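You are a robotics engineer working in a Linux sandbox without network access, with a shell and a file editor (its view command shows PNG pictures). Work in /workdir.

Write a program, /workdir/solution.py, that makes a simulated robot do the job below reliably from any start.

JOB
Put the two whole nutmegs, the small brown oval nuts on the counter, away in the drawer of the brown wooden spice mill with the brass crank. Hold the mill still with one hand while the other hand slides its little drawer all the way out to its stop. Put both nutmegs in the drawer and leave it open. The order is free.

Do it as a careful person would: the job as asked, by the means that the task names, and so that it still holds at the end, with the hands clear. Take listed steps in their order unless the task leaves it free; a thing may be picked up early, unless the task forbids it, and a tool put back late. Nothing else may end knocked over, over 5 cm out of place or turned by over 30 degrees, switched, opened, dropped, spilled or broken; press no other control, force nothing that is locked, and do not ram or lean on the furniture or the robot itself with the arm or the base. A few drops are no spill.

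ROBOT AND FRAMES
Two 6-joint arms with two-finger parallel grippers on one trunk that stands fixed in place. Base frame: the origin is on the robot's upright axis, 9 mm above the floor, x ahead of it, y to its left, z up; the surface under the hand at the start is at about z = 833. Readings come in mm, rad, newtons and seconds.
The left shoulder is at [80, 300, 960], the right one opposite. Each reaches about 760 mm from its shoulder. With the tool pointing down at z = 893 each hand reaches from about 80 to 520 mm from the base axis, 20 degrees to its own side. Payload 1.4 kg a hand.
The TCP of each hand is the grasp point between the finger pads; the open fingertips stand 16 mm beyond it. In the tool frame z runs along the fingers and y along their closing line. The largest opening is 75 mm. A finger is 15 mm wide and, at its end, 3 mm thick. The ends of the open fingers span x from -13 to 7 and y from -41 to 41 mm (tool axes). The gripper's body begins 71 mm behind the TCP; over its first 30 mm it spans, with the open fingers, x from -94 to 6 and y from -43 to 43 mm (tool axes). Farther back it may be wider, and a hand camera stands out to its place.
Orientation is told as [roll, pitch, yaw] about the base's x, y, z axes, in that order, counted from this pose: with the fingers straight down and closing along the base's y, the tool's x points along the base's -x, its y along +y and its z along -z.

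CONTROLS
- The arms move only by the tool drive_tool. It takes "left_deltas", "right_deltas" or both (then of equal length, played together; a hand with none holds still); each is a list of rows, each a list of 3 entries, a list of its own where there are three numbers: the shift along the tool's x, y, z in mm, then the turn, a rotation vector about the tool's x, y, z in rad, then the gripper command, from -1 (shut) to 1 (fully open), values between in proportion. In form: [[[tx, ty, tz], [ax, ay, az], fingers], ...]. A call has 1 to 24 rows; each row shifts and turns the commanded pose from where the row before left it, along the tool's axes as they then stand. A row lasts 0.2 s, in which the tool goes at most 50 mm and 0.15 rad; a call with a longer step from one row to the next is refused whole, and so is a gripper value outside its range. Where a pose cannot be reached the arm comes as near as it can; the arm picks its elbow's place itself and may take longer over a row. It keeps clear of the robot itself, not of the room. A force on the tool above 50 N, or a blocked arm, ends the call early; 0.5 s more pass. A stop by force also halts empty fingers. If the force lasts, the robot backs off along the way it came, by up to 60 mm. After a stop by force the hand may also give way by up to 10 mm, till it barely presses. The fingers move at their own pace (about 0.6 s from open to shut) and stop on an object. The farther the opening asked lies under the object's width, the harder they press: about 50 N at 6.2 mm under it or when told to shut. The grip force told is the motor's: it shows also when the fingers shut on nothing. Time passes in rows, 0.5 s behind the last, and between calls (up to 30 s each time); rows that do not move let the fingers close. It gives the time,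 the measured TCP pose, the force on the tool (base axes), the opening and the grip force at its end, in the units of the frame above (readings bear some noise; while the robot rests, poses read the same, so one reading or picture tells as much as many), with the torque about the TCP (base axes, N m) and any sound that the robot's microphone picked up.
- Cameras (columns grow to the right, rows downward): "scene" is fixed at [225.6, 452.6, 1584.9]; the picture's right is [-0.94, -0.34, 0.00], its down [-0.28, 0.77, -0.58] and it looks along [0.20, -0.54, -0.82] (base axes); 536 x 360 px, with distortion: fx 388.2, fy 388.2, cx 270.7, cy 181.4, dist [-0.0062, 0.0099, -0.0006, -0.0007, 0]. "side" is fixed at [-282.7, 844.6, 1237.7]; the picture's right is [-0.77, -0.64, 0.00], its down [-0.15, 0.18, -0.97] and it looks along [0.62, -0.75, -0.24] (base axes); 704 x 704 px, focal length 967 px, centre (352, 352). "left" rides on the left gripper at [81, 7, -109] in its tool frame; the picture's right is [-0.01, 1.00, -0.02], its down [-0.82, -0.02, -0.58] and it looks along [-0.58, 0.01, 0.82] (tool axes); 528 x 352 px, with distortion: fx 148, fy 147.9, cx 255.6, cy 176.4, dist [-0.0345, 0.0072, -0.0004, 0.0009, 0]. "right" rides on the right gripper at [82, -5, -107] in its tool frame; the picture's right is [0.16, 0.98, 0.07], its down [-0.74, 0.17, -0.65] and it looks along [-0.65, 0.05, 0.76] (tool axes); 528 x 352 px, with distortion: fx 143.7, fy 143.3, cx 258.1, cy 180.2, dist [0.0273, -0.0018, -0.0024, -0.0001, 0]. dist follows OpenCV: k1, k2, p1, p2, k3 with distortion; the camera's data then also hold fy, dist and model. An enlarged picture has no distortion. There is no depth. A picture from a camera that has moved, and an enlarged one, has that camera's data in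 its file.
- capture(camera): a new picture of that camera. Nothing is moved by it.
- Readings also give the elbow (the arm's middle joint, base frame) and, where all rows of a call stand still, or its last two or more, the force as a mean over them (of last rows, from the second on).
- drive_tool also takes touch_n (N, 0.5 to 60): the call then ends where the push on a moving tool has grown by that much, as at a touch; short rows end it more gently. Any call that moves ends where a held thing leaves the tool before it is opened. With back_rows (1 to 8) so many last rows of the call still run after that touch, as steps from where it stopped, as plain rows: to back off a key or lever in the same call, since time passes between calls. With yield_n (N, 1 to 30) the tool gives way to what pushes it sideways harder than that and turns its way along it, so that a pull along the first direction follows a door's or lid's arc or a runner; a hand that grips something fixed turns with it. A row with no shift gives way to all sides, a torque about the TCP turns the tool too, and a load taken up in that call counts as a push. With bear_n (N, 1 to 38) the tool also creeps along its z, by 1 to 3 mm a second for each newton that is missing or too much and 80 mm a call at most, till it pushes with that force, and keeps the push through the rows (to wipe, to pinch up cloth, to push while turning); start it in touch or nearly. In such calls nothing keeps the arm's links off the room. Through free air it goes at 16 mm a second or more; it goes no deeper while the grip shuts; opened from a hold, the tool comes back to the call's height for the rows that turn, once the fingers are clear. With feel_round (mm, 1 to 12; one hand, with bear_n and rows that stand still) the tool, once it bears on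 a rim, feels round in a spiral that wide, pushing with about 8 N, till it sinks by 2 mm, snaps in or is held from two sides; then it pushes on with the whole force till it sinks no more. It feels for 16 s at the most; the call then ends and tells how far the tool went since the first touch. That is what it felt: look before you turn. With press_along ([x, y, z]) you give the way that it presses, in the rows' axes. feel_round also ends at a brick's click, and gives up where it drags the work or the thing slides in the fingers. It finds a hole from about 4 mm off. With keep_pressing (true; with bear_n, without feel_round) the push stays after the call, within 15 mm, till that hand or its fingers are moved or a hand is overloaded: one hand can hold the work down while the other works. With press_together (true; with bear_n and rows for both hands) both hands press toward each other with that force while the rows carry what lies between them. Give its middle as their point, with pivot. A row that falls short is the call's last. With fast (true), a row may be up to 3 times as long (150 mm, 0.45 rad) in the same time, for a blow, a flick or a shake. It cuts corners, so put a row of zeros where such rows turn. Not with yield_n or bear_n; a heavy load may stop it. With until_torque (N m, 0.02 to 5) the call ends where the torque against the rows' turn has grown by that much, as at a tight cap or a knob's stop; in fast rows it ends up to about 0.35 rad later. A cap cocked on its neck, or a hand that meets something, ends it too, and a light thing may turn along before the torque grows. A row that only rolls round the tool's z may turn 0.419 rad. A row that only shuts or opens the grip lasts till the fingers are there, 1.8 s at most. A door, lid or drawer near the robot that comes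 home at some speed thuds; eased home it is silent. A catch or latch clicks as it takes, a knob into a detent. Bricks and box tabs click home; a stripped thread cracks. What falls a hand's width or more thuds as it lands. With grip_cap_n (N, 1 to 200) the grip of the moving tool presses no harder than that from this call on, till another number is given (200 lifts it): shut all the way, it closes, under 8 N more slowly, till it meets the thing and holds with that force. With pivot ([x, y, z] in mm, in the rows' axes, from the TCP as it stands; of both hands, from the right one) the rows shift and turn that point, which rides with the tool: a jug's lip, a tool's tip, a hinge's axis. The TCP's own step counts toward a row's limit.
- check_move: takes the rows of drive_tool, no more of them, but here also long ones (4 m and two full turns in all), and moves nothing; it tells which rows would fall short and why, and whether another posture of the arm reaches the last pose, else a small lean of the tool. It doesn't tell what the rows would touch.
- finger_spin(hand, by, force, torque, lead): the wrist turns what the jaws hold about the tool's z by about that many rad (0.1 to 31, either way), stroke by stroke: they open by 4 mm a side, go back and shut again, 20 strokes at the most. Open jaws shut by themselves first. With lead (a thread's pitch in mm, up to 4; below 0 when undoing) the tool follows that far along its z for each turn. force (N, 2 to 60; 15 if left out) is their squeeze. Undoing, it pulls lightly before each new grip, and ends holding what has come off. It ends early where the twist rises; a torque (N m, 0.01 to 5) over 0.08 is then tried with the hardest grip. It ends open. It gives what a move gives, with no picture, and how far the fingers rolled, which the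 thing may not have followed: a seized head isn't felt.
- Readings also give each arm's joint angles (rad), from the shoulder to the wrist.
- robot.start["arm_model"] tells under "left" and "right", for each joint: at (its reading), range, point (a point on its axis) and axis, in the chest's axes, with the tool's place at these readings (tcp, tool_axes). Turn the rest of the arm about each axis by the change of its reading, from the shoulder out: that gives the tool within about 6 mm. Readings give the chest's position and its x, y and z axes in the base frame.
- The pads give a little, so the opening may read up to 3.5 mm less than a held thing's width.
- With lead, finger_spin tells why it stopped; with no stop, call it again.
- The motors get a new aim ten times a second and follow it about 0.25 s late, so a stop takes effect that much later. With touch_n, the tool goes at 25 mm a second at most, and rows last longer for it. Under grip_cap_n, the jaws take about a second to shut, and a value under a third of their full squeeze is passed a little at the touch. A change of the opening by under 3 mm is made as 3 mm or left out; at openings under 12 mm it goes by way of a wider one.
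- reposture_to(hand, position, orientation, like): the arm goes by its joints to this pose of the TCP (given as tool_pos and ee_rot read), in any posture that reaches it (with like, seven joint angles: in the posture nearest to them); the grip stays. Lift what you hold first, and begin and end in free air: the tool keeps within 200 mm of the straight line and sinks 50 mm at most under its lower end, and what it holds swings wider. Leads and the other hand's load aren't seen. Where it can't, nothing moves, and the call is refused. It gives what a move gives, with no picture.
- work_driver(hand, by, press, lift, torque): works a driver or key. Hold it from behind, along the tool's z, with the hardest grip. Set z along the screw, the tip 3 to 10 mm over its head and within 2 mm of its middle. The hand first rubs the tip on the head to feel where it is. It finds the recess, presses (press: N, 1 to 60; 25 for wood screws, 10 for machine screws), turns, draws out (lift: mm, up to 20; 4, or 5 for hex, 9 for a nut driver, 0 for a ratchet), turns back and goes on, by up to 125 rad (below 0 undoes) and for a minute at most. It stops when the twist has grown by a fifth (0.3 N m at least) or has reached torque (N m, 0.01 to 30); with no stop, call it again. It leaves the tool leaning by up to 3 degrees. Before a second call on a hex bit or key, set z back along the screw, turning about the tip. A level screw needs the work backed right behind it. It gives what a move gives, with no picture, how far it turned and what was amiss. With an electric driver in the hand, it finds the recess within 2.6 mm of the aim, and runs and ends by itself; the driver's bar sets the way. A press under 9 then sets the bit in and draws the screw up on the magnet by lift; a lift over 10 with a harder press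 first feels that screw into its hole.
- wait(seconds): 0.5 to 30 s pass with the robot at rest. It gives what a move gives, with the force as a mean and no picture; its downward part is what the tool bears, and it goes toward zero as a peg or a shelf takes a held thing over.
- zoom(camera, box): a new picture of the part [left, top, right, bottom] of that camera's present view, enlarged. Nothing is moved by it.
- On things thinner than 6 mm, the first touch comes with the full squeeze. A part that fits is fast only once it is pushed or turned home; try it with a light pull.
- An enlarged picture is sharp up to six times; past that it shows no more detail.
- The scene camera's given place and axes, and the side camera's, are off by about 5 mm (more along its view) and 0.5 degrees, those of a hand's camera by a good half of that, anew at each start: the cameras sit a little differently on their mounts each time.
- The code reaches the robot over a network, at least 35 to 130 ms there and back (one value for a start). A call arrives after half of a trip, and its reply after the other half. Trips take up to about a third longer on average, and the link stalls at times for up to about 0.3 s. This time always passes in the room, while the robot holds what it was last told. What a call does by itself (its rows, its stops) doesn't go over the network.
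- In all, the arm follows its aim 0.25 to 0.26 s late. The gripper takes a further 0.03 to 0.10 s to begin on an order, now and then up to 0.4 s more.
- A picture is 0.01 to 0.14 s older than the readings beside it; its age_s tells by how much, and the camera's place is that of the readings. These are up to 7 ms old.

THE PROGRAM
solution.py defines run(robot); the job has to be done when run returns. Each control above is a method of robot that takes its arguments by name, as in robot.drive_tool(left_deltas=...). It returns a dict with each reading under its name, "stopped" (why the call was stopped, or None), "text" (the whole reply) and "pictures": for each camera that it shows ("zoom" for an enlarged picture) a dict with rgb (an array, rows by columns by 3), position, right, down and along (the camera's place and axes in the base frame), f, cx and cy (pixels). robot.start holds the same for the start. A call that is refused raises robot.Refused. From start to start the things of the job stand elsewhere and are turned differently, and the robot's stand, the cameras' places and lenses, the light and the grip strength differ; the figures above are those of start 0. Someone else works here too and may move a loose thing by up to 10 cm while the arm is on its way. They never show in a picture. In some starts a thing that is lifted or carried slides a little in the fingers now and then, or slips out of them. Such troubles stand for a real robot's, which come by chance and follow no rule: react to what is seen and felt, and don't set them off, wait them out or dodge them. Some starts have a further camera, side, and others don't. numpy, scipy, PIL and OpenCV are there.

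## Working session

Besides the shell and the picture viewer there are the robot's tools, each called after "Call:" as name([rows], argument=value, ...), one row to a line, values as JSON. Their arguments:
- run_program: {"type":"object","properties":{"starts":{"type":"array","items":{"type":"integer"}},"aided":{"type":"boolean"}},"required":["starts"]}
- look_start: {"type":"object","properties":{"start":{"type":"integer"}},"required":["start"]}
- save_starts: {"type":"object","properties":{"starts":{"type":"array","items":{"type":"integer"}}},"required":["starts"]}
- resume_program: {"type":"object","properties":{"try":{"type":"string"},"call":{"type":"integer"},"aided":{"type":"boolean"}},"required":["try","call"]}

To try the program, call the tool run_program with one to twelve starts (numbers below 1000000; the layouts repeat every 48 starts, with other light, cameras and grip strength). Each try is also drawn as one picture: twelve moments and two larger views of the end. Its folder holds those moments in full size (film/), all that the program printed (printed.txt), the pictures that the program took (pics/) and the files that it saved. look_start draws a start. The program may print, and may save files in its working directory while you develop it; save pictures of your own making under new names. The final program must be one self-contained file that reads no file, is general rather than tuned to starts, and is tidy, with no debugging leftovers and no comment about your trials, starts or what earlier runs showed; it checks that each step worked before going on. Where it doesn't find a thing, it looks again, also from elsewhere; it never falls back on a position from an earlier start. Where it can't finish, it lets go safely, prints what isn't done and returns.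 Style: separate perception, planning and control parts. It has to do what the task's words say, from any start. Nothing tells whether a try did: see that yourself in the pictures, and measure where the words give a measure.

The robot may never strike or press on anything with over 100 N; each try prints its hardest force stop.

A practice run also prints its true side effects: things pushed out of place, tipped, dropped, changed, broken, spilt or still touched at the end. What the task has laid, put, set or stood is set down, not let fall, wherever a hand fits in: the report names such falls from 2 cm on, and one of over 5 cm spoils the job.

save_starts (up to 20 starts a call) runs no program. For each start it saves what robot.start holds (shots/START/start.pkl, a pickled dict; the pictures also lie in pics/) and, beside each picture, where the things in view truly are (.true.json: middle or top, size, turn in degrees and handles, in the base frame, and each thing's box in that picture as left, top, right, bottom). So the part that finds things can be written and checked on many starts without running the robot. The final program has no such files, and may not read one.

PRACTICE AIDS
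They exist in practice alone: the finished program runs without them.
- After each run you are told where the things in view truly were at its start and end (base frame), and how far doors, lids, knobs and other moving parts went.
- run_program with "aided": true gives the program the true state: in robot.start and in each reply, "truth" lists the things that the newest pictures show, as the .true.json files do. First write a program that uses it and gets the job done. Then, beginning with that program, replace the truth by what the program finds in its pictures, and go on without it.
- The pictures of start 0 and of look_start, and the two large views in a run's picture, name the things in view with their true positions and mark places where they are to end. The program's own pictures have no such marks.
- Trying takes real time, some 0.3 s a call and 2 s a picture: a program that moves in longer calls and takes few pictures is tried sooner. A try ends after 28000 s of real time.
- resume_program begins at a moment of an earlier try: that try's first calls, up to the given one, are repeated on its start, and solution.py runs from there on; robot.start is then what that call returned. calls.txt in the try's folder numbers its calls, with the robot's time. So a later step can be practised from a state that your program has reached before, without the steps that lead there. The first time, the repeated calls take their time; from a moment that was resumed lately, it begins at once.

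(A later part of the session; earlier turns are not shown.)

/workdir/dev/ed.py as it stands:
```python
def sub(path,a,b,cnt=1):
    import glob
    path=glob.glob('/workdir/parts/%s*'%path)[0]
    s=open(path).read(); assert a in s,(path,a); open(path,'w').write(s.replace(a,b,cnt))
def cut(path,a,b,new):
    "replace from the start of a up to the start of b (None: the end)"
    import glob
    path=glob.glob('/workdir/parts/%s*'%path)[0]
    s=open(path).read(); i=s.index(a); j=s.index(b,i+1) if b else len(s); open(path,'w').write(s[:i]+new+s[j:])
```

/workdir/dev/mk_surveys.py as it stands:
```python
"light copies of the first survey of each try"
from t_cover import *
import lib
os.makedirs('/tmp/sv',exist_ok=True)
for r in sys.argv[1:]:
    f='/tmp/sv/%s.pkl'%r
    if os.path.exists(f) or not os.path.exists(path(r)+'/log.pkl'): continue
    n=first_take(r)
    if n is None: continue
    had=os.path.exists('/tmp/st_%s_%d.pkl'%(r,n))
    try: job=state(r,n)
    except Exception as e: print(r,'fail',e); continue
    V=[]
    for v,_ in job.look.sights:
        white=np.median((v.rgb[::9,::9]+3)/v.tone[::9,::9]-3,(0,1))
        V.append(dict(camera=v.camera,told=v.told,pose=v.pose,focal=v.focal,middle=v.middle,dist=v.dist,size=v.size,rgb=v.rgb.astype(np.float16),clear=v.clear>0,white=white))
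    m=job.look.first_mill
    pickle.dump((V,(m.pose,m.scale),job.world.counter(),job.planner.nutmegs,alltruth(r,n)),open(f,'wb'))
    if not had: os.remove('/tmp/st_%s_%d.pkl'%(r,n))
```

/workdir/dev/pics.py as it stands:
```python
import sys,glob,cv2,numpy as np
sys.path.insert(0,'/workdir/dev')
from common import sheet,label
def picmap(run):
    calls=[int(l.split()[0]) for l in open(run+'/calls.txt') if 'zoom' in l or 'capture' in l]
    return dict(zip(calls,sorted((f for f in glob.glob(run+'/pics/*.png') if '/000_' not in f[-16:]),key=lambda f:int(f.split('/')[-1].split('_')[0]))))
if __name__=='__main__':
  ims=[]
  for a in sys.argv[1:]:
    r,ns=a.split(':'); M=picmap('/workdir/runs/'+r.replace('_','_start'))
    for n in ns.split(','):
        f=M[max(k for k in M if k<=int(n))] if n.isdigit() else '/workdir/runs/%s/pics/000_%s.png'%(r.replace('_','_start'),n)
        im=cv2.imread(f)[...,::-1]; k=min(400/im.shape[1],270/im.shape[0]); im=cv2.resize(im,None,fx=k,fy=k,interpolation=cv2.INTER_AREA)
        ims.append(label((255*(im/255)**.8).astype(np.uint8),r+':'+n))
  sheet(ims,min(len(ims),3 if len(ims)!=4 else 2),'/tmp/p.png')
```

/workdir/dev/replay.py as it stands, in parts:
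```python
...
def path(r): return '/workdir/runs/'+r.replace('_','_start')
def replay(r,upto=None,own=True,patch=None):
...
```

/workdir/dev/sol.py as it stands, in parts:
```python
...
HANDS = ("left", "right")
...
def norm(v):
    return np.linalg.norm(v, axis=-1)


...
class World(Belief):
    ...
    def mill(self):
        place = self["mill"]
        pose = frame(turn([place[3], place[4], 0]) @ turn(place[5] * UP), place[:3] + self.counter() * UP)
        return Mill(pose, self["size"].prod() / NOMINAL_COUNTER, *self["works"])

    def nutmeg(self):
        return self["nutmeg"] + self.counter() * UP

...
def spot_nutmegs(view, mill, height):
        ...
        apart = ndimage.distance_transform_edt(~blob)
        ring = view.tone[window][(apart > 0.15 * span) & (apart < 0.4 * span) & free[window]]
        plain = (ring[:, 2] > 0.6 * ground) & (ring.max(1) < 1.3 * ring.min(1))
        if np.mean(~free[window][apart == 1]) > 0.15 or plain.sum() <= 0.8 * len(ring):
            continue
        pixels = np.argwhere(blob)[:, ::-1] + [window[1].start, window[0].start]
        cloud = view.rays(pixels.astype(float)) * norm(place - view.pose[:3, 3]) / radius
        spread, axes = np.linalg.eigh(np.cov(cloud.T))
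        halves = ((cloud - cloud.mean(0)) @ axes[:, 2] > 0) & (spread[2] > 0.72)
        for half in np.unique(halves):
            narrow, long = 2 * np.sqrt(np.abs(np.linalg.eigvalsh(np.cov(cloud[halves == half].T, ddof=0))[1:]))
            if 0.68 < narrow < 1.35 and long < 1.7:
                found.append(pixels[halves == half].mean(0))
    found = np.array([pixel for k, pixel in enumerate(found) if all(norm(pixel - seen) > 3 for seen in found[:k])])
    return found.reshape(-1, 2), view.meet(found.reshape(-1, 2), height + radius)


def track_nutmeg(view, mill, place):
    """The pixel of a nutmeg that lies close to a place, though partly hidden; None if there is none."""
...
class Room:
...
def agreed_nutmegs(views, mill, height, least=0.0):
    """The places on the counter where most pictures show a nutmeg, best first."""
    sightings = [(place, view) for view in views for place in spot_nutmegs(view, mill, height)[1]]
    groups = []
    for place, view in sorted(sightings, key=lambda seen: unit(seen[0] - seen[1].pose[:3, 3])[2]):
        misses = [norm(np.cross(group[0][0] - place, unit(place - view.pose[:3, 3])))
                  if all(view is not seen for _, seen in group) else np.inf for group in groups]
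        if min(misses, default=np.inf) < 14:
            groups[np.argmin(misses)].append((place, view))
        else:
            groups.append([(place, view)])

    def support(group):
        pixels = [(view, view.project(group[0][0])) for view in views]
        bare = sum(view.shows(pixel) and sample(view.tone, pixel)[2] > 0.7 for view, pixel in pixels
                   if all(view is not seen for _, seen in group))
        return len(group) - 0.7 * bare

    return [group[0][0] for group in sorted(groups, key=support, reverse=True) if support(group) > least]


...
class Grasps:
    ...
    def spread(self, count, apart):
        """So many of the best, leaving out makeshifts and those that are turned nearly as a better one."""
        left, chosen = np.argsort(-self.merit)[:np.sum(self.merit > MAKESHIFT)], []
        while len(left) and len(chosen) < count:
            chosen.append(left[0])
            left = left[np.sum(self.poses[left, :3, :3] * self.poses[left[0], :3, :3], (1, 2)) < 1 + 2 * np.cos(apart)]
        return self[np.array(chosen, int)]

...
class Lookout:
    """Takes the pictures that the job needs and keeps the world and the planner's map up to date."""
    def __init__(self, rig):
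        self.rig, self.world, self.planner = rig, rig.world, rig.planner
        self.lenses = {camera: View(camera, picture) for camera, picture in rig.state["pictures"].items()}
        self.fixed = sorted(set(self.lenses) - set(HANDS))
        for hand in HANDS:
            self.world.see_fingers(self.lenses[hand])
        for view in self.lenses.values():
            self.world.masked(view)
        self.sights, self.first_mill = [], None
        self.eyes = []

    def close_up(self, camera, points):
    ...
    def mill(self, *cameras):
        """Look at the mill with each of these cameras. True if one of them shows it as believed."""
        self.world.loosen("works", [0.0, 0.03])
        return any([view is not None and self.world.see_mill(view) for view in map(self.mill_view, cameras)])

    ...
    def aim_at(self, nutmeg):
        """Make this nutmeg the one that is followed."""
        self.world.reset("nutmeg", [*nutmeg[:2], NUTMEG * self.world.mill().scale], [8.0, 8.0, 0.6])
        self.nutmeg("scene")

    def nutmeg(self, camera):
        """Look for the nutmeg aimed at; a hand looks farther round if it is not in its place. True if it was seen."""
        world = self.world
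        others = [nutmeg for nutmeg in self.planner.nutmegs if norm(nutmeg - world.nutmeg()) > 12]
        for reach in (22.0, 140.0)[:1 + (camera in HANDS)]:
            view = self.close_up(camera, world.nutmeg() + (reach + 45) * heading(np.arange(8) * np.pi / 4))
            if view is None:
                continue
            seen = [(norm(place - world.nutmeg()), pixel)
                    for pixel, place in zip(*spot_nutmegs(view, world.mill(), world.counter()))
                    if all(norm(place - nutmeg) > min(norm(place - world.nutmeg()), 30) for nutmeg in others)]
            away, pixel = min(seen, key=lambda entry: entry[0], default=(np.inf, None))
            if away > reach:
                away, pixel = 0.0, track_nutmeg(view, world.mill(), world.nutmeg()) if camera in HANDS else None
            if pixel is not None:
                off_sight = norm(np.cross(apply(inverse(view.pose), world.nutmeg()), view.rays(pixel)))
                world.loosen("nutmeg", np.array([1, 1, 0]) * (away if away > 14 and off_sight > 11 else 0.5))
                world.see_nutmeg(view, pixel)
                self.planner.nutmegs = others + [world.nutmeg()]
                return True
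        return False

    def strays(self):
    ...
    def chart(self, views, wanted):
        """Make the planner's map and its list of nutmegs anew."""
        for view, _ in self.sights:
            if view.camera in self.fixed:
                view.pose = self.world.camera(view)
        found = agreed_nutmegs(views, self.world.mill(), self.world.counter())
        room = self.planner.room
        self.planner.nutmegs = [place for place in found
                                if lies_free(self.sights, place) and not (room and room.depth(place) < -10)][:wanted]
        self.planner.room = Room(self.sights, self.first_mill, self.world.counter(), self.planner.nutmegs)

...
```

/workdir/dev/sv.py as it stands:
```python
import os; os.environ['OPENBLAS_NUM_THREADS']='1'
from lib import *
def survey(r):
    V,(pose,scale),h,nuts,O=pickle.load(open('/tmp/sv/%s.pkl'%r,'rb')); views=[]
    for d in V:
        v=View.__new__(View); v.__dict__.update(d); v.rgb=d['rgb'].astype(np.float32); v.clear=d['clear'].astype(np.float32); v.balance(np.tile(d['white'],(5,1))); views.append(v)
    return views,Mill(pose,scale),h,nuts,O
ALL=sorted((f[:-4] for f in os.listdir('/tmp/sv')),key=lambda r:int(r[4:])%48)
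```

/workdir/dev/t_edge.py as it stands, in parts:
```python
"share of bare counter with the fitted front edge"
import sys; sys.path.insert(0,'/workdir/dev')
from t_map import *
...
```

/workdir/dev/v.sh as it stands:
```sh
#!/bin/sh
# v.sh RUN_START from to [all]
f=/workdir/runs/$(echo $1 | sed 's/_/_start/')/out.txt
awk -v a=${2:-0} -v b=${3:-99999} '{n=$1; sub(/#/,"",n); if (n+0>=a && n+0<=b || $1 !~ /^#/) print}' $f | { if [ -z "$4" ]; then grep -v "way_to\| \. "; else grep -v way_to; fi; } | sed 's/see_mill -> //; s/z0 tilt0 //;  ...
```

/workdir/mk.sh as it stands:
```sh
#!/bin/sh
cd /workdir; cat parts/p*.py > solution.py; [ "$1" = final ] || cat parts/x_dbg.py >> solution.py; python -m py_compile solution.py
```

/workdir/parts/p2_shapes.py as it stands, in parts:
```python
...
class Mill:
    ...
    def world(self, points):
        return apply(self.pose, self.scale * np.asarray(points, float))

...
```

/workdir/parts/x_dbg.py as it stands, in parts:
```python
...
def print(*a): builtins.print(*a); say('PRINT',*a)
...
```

View /tmp/p.png

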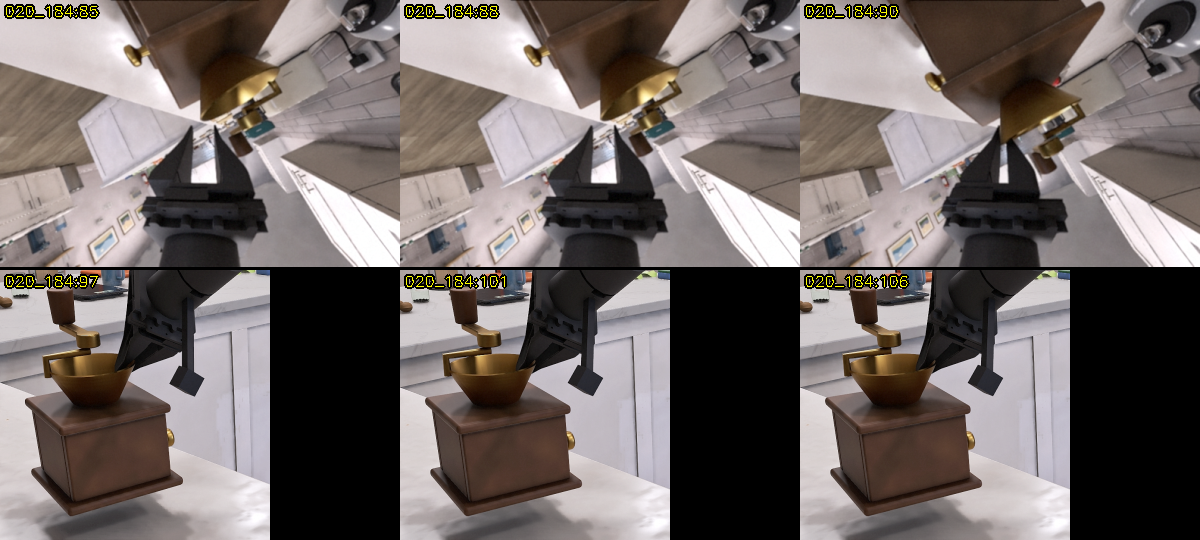

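```bash
cd /workdir && dev/v.sh 020_221 143 192 all | grep -v "scene\|side\|left [0-9]\|right [0-9]" | cut -c1-150; dev/v.sh 020_221 243 300 all | grep -v "scene\|side\|left [0-9]\|right [0-9]" | cut -c1-150; dev/v.sh 020_191 73 81;  python dev/pics.py 020_221:146,147,175,180,253,258
```

```text
#143 see_drawer -> 64.8 
#143 put_nutmeg_in -> spot [78.3 0.5 14.7] 
#143 errand -> (array([453.3, 226.3, 894.1]), 'left', None) 
#143 pick_nutmeg ['left']
 #144 nutmeg -> False [-250.7 97.3 0.9] 
 #144 approach left merit -0.0 z[0 -0.1 -1] y[-1 -0.2 0]
 #145  l n15 t220 [450.4 221.1 972.9] F [-8.3 0.9 -2.7] w 42.7 0 
 #147 nutmeg -> False [-250.7 97.3 0.9] 
#147 PRINT Setback: the left hand does not see what it reaches for.
#147 recover 
 #152  l n15 t227 [225.4 330.7 1030.8] F [1 -0.8 2.2] w 42.7 0 
 #156 see_drawer -> 64.9 
 #156 survey (1,)
 #164 chart -> [[7.0, 7.0, 1.0]] 
 #165  l n20 t237 [457.2 78.5 1169.5] F [-2.4 4.8 -3.7] w 0.0 15 
 #166 left NO 0/0.00 0/0.00 
 #167 chart -> [[-3.0, 3.0, 1.0]] 
 #168  l n20 t243 [225.8 331.6 1032.3] F [0.4 1.2 1.8] w 0.0 16 
#168 errand -> (array([701.2, 131.5, 898.3]), 'left', None) 
#168 pick_nutmeg ['left']
 #169 nutmeg -> False [-2.8 2.5 1.3] 
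 #169 approach left merit -3.6 z[0.4 -0.8 -0.5] y[0.9 0.1 0.5]
 #170  l n19 t248 [686.3 145.3 986.1] F [3.6 -0.3 1.9] w 43.4 0 
 #171 nutmeg -> True [3.7 19.7 1.3] 
 #172  l n5 t250 [691.7 158.7 974] F [-7.1 0.2 -0.6] w 43.4 0 
 #172 1.2 mm 0.1 
 #173 nutmeg -> True [6 20.1 1.2] 
 #174  l n6 t252 [699.5 149.5 938.6] F [-9.3 0.6 -0.2] w 43.4 0 
 #175  l n2 t253 [701.7 150.7 941.3] F [-3 -0.2 -1.5] w 43.4 0 
 #176  l n1 t254 [699.7 149.3 940.8] F [9.5 0 0.1] w 43.4 0 
 #177  l n1 t254 [701.1 152 950.5] F [-3.7 0.1 -2.4] w 43.4 0 
 #177 5.3 mm 0.4 
 #178 nutmeg -> True [5.9 20.4 1.3] 
 #179  l n11 t257 [704.4 143.3 920.2] F [-14 1.9 0.5] w 43.4 0 
 #180  l n2 t258 [705.8 141.3 919.8] F [6 1.4 3.9] w 43.4 0 
 #181  l n5 t260 [706.2 141.5 920.6] F [-2.9 0.5 -0.4] w 43.4 0 
 #181 feel_counter believed -2.6 over
 #182 nutmeg -> True [4.4 17.9 1.5] 
 #183  l n4 t262 [707.2 142.4 922.5] F [7.9 -0.5 0.5] w 43.4 0 
 #184  l n2 t263 [703.4 140.6 921.7] F [17 0.1 1.8] w 43.4 0 
 #185  l n1 t264 [702.6 139.6 921.5] F [6.1 0.1 -1.3] w 43.4 0 
 #186  l n1 t265 [701.7 137.2 923.2] F [5.7 0 -1.1] w 43.4 0 
 #187  l n1 t265 [700.3 140 922.2] F [-6.3 0.1 -1.8] w 43.4 0 
 #187 4.2 mm 0.7 
 #188  l n2 t266 [701.8 139 920.5] F [-4.1 1 0.6] w 43.4 0 
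 #188 0.8 mm 0.3 
 #189  l n5 t268 [701.9 138.8 919.8] F [-1.2 0.7 1.8] w 43.4 0 
 #190  l n3 t271 [702 140.8 911.5] F [-7.8 0.9 0.5] w 0.0 1 
 #191  l n10 t274 [696 160.6 972.6] F [-13.2 0.5 -1.7] w 0.0 2 
 #191 1.1 mm 0.3 
#191 PRINT Setback: the nutmeg is not between the fingers.
#191 recover 
 #243 chart -> [[-114.0, -64.0, 1.0]] 
 #244  l n9 t336 [226.4 331.5 1033.9] F [2.1 0.6 2.8] w 0.0 1 
#244 errand -> (array([597.7, 51 , 898.4]), 'left', None) 
#244 pick_nutmeg ['left']
 #245 nutmeg -> False [-114.3 -64 1.4] 
 #245 approach left merit -0.9 z[0.8 0 -0.6] y[0 1 0]
 #246  l n19 t341 [568.6 38.6 982.8] F [-0.2 0 1.7] w 42.7 0 
 #247 nutmeg -> True [-114.3 -68 1.4] 
 #248  l n2 t342 [570.1 34 971.1] F [-6.6 5.5 -2.5] w 42.7 0 
 #248 1.1 mm 0.1 
 #249 nutmeg -> True [-114.3 -69.9 1.4] 
 #250  l n6 t344 [579.5 31.2 945.8] F [-1.8 -1.1 0.2] w 42.7 0 
 #251  l n1 t345 [578.8 31.2 944.2] F [-1.4 0 0.9] w 42.7 0 
 #251 1.7 mm 0.3 
 #252 nutmeg -> True [-116.4 -71.1 1.7] 
 #253  l n8 t347 [581.9 30 913] F [-1.9 0.6 1.8] w 42.7 0 
 #254  l n1 t348 [584.5 30.4 912.3] F [-2.4 1.3 1.8] w 42.7 0 
 #255  l n1 t349 [584.4 28.5 912.2] F [0.7 -1.4 4.7] w 42.7 0 
 #256  l n4 t350 [585.4 29.6 912.4] F [-5.4 4.2 0.2] w 42.7 0 
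 #256 feel_counter believed -3.7 over
 #257 nutmeg -> False [-113 -71.3 1.5] 
 #258  l n2 t352 [585.6 30 912.9] F [-1 1 -0.4] w 42.7 0 
 #259  l n1 t352 [588.1 28.8 922.7] F [-4.7 3.7 -0.6] w 42.7 0 
 #260  l n1 t353 [588.7 29.6 922.9] F [1.2 -1.9 2.2] w 42.7 0 
 #261  l n1 t354 [588.9 29.2 922.8] F [1.7 -2.1 1.5] w 42.7 0 
 #262  l n1 t355 [587.4 30.1 918.5] F [1.8 -1.4 0.8] w 42.7 0 
 #262 1.5 mm 0.3 
 #263  l n1 t356 [586.1 29.1 913.1] F [-4 3.2 1.3] w 42.7 0 
 #263 1.9 mm 0.3 
 #264  l n3 t359 [587.1 30.8 913.2] F [-0.8 0.7 1.1] w 0.0 16 
 #265  l n10 t362 [568.5 30.4 968.2] F [0.5 -0.1 -2.5] w 0.0 16 
 #265 4.3 mm 0.2 
#265 PRINT Setback: the nutmeg is not between the fingers.
#265 recover 
 #271  l n21 t370 [226.6 332.5 1032.9] F [2 -2.3 0.9] w 0.0 15 
 #275 see_drawer -> 64.8 
 #275 survey (1,)
 #283 chart -> [[5.0, 9.0, 1.0]] 
 #284  l n19 t379 [441.7 485.6 1378.7] F [-3.5 -5.2 -8.7] w 0.0 16 
 #286 chart -> [[3.0, 10.0, 1.0]] 
 #287  l n19 t386 [229.3 331.3 1031.6] F [3 3.3 3.7] w 0.0 16 
#287 errand -> (array([715.3, 124.7, 898.2]), 'left', None) 
#287 pick_nutmeg ['left']
 #288 nutmeg -> False [3.3 9.7 1.2] 
 #288 approach left merit -4.7 z[0.4 -0.8 -0.5] y[0.8 0.1 0.6]
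 #289  l n20 t391 [698.7 137.6 982.6] F [-7.8 -0.7 -0.8] w 42.7 0 
 #290 nutmeg -> True [3.5 16.2 1.1] 
 #291  l n2 t392 [701 143.1 974] F [-9.3 -1.2 -0.2] w 42.7 0 
 #291 1.7 mm 0.2 
 #292 nutmeg -> True [3.9 16.8 1.1] 
 #293  l n6 t394 [704.2 133.4 941.3] F [-7.8 1.2 0.8] w 42.7 0 
 #294  l n1 t395 [705.9 134 942.9] F [-1.5 0.4 -1] w 42.7 0 
 #294 1.6 mm 0.2 
 #295 nutmeg -> True [2.8 17.2 1.2] 
 #296  l n10 t398 [709.3 130 921.3] F [4.7 1.9 4.5] w 42.7 0 
 #297  l n4 t399 [710.3 129 921] F [0.1 2.9 5.4] w 42.7 0 
 #298  l n6 t401 [711.5 129.3 922.2] F [3.4 0.8 1.3] w 42.7 0 
 #298 feel_counter believed -0.7 over
 #299 nutmeg -> True [2.4 16.7 1.2] 
 #300  l n5 t403 [712 130.6 923.8] F [-3.4 -0.6 -0.9] w 42.7 0 
 #73 side 217/0.96 [-0.5 -0.9 1.2] yaw-1 
 #73 pull_drawer ['left']
 #74 approach left merit -0.7 z[0.7 -0.7 -0.3] y[-0.2 0.2 -1]
 #76 left 30/0.45 17/0.21 [-2 0.2 3.4] 
 #79 3.8 mm 0.7 
 #80 left NO 29/0.35 43/0.59 
#80 PRINT Setback: the left hand does not see what it reaches for.
#80 recover 
```

View /tmp/p.png

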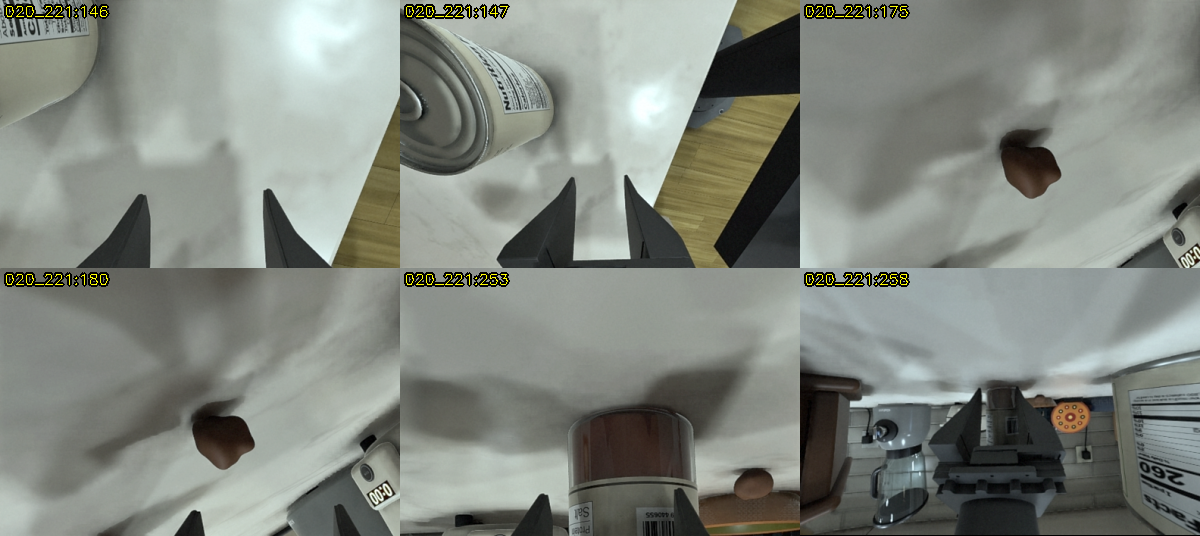

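```bash
cd /workdir && cat > dev/t_spot2.py <<'EOF'
"which close looks were sure sightings"
from replay import *
for r in sys.argv[1:]:
    out=[]
    def patch(S):
        tn=S.track_nutmeg; n0=S.Lookout.nutmeg; used=[0]
        def t2(*a):
            p=tn(*a); used[0]=p is not None; return p
        def n2(s,c):
            used[0]=0; ok=n0(s,c); out.append((' #%d '%s.rig.robot.r.k if c=='scene' else '')+('t' if used[0] else 'S' if ok else '-')); return ok
        S.track_nutmeg=t2; S.Lookout.nutmeg=n2; S.print=lambda *a:None
    replay(r,patch=patch); print(r,''.join(out),flush=True)
EOF
echo 020_221 020_211 020_183 020_164 020_172 020_155 019_24016 019_4807 018_131 018_132 018_138 018_140 018_142 017_121 017_122 017_127| xargs -n 1 -P 2 timeout 280 python dev/t_spot2.py
```

```text
020_221  #113 SSSSS #144 -- #169 -SStt #245 -SSt- #288 -SSSt
020_211  #157 SSSSS #209 Stttt #239 -- #265 --
020_183  #118 SSSSS #153 SSSt #180 SSSt #210 SSSSt
020_172  #190 SSSSS #222 SSSSt
020_164  #198 SSSSS #228 SSStt
019_24016  #100 SSSSt #136 SSStt
020_155  #184 SSSSS #213 SSSSt
019_4807  #99 SSSSS #128 SSSSt
018_131  #92 SSSSS #123 SSSSS
018_138  #94 SSSSS #132 SSSSS
018_132  #94 SSSSt #125 SSSSt
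018_142  #97 SSSSS #127 -SSSt
018_140  #108 SSSSS #129 SSSSt #159 SSSSS #185 SSSSt
017_122  #108 SSSSS #144 SSSSS
017_121  #94 SSSSS #127 SSSSS #153 SSSSS
017_127  #86 SSSSS #110 SSSSS #152 SSStt #180 SSSSS
```

```bash
cd /workdir && cat > /tmp/e.py <<'EOF'
import sys; sys.path.insert(0,'/workdir/dev')
from ed import *
sub('p5','''        halves = ((cloud - cloud.mean(0)) @ axes[:, 2] > 0) & (spread[2] > 0.72)
''','''        lengthwise = (cloud - cloud.mean(0)) @ axes[:, 2]
        waist, bellies = np.sum(np.abs(lengthwise) < 0.3), np.sum(np.abs(np.abs(lengthwise) - 0.9) < 0.15)
        halves = (lengthwise > 0) & (spread[2] > 0.72) & (waist < 0.92 * bellies)
''')
sub('p5','''    return [group[0][0] for group in sorted(groups, key=support, reverse=True) if support(group) > least]
''','''    def distinct(group, better):
        return norm(group[0][0] - better[0][0]) > 45 or any(view is seen for _, view in group for _, seen in better)

    groups = sorted((group for group in groups if support(group) > least), key=support, reverse=True)
    return [group[0][0] for k, group in enumerate(groups) if all(distinct(group, better) for better in groups[:k])]
''')
sub('p9a','''        self.eyes = []
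''','''        self.eyes, self.doubted = [], []
        self.recognised = False
''')
sub('p9a','''        self.nutmeg("scene")
''','''        self.recognised = False
        self.nutmeg("scene")
''')
sub('p9a','''            if away > reach:
                away, pixel = 0.0, track_nutmeg(view, world.mill(), world.nutmeg()) if camera in HANDS else None
''','''            if away > reach:
                tracking = self.recognised and camera in HANDS
                away, pixel = 0.0, track_nutmeg(view, world.mill(), world.nutmeg()) if tracking else None
''')
sub('p9a','''                self.planner.nutmegs = others + [world.nutmeg()]
                return True
        return False
''','''                self.planner.nutmegs, self.recognised = others + [world.nutmeg()], True
                return True
        self.doubted += [world.nutmeg()] * (camera in HANDS and not self.recognised)
        return False
''')
sub('p9a','''        room = self.planner.room
''','''        found.sort(key=lambda place: sum(norm(place - doubted) < 25 for doubted in self.doubted))
        room = self.planner.room
''')
EOF
python /tmp/e.py && ./mk.sh && cat > dev/t_agree.py <<'EOF'
from sv import *
for r in sys.argv[1:]:
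    views,m,h,nuts,O=survey(r); T=[np.array(o['centre']) for o in O if o['name']=='nutmeg']
    F=agreed_nutmegs(views,m,h)
    e=[int(min(norm((p-t)[:2]) for t in T or nuts)) for p in F]
    if len(F)!=2 or max(e)>25 or norm(F[0]-F[1])<60: print(r,'L%d'%(int(r[4:])%48),e,flush=True)
EOF
python -c "
import sys; sys.path.insert(0,'dev')
from sv import ALL; print(*ALL)" | xargs -n 38 -P 2 python dev/t_agree.py
```

```text
017_122 L26 [1, 5, 1201]
014_97 L1 [5, 3, 1189]
017_123 L27 [72, 6]
019_48028 L28 [0, 0, 1630, 1710]
017_125 L29 [5, 7, 1271]
016_99 L3 [12, 10, 225]
020_221 L29 [6, 1102]
017_127 L31 [68, 2]
014_105 L9 [8, 7, 579]
014_107 L11 [4, 6, 1489]
018_132 L36 [8, 6, 596]
019_19237 L37 [0, 0, 179]
014_109 L13 [40, 7]
013_85 L37 [0, 6, 390]
018_135 L39 [2, 9, 502]
016_113 L17 [5, 8, 204]
016_115 L19 [3, 8, 395, 117, 102]
018_137 L41 [0, 4]
018_163 L19 [12, 15, 386]
018_140 L44 [37, 5]
018_143 L47 [4, 4, 123]
016_118 L22 [4, 3]
```

```bash
cd /workdir; rm -f /tmp/st_01[3467]*; ./mk.sh
```

```text
(no output)
```

Call:
run_program(starts=[273,259,269,192,193,194,196,197,198,200,202,204], aided=true)

```text
start 273: the simulator could not run this start; take another

start 259: the simulator could not run this start; take another

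start 269: the simulator could not run this start; take another

start 192: the simulator could not run this start; take another

start 193: the simulator could not run this start; take another

start 194: the simulator could not run this start; take another

start 196: the simulator could not run this start; take another

start 197: the simulator could not run this start; take another

start 198: the simulator could not run this start; take another

start 200: the simulator could not run this start; take another

start 202: the simulator could not run this start; take another

start 204: the simulator could not run this start; take another
```

```bash
cd /workdir; ls runs | tail -5; ls -la solution.py; cd /tmp && python -c "
import runpy; d=runpy.run_path('/workdir/solution.py'); print('loads', callable(d['run']))"; df -h /workdir | tail -1; free -m | head -2
```

```text
020_start187
020_start191
020_start211
020_start221
020_start225
-rw-r--r-- 1 agent agent 138438 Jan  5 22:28 solution.py
loads True
/dev/vda        252G   12G   70G  15% /
               total        used        free      shared  buff/cache   available
Mem:            3983         394        2168          13        1660        3589
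```

Call:
run_program(starts=[321], aided=true)

```text
start 321: the program ran to its end; ended at 403 s after 299 calls; force stops 0; side effects: none; picture: runs/022_start321/film.png
truly, at the start (base frame, mm): spice mill middle [514.0, -78.0, 1064.0], turned 179.0 degrees; spice mill drawer middle [514.0, -56.0, 1011.0], slid to 0.0 (shut 0.0, open 75.0); nutmeg middle [674.0, 66.0, 992.0], turned 79.0 degrees; spice mill drawer top [514.0, -71.0, 1001.0], turned 179.0 degrees; nutmeg middle [590.0, 225.0, 992.0], turned 98.0 degrees; olive oil bottle middle [191.0, 826.0, 1126.0], turned -84.0 degrees; bag of nuts middle [571.0, 670.0, 1090.0], turned -36.0 degrees; spice mill crank middle [461.0, -77.0, 1172.0], turned to 0.0 degrees (shut 0.0, open 360.0); salt bottle middle [344.0, 865.0, 1088.0], turned -104.0 degrees; open-bay cabinet drawer middle [733.0, -258.0, 814.0], slid to 0.0 (shut 0.0, open 556.0)
truly, at the end (base frame, mm): spice mill middle [517.0, -80.0, 1064.0], turned 180.0 degrees; spice mill drawer middle [518.0, 17.0, 1011.0], slid to 74.8 (shut 0.0, open 75.0); nutmeg middle [545.0, 11.0, 1011.0], turned 60.0 degrees; spice mill drawer top [518.0, 1.0, 1001.0], turned 180.0 degrees; nutmeg middle [520.0, 32.0, 1011.0], turned -16.0 degrees; spice mill crank middle [464.0, -80.0, 1172.0], turned to 0.5 degrees (shut 0.0, open 360.0)
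truly, parts that move: spice mill drawer slides from 0 (shut) to 75 (open) mm: 0 at the start, 0 to 74.8 on the way, 74.8 at the end; spice mill crank turns from 0 (shut) to 360 (open) degrees: 0 at the start, 0 to 0.5 on the way, 0.5 at the end; open-bay cabinet drawer slides from 0 (shut) to 556 (open) mm: 0 at the start, 0 to 0 on the way, 0 at the end; rice cooker cook button slides from 0 (shut) to 2 (open) mm: -0 at the start, -0 to -0 on the way, -0 at the end; wide drawer cabinet top drawer slides from 0 (shut) to 556 (open) mm: 0 at the start, 0 to 0 on the way, 0 at the end
```

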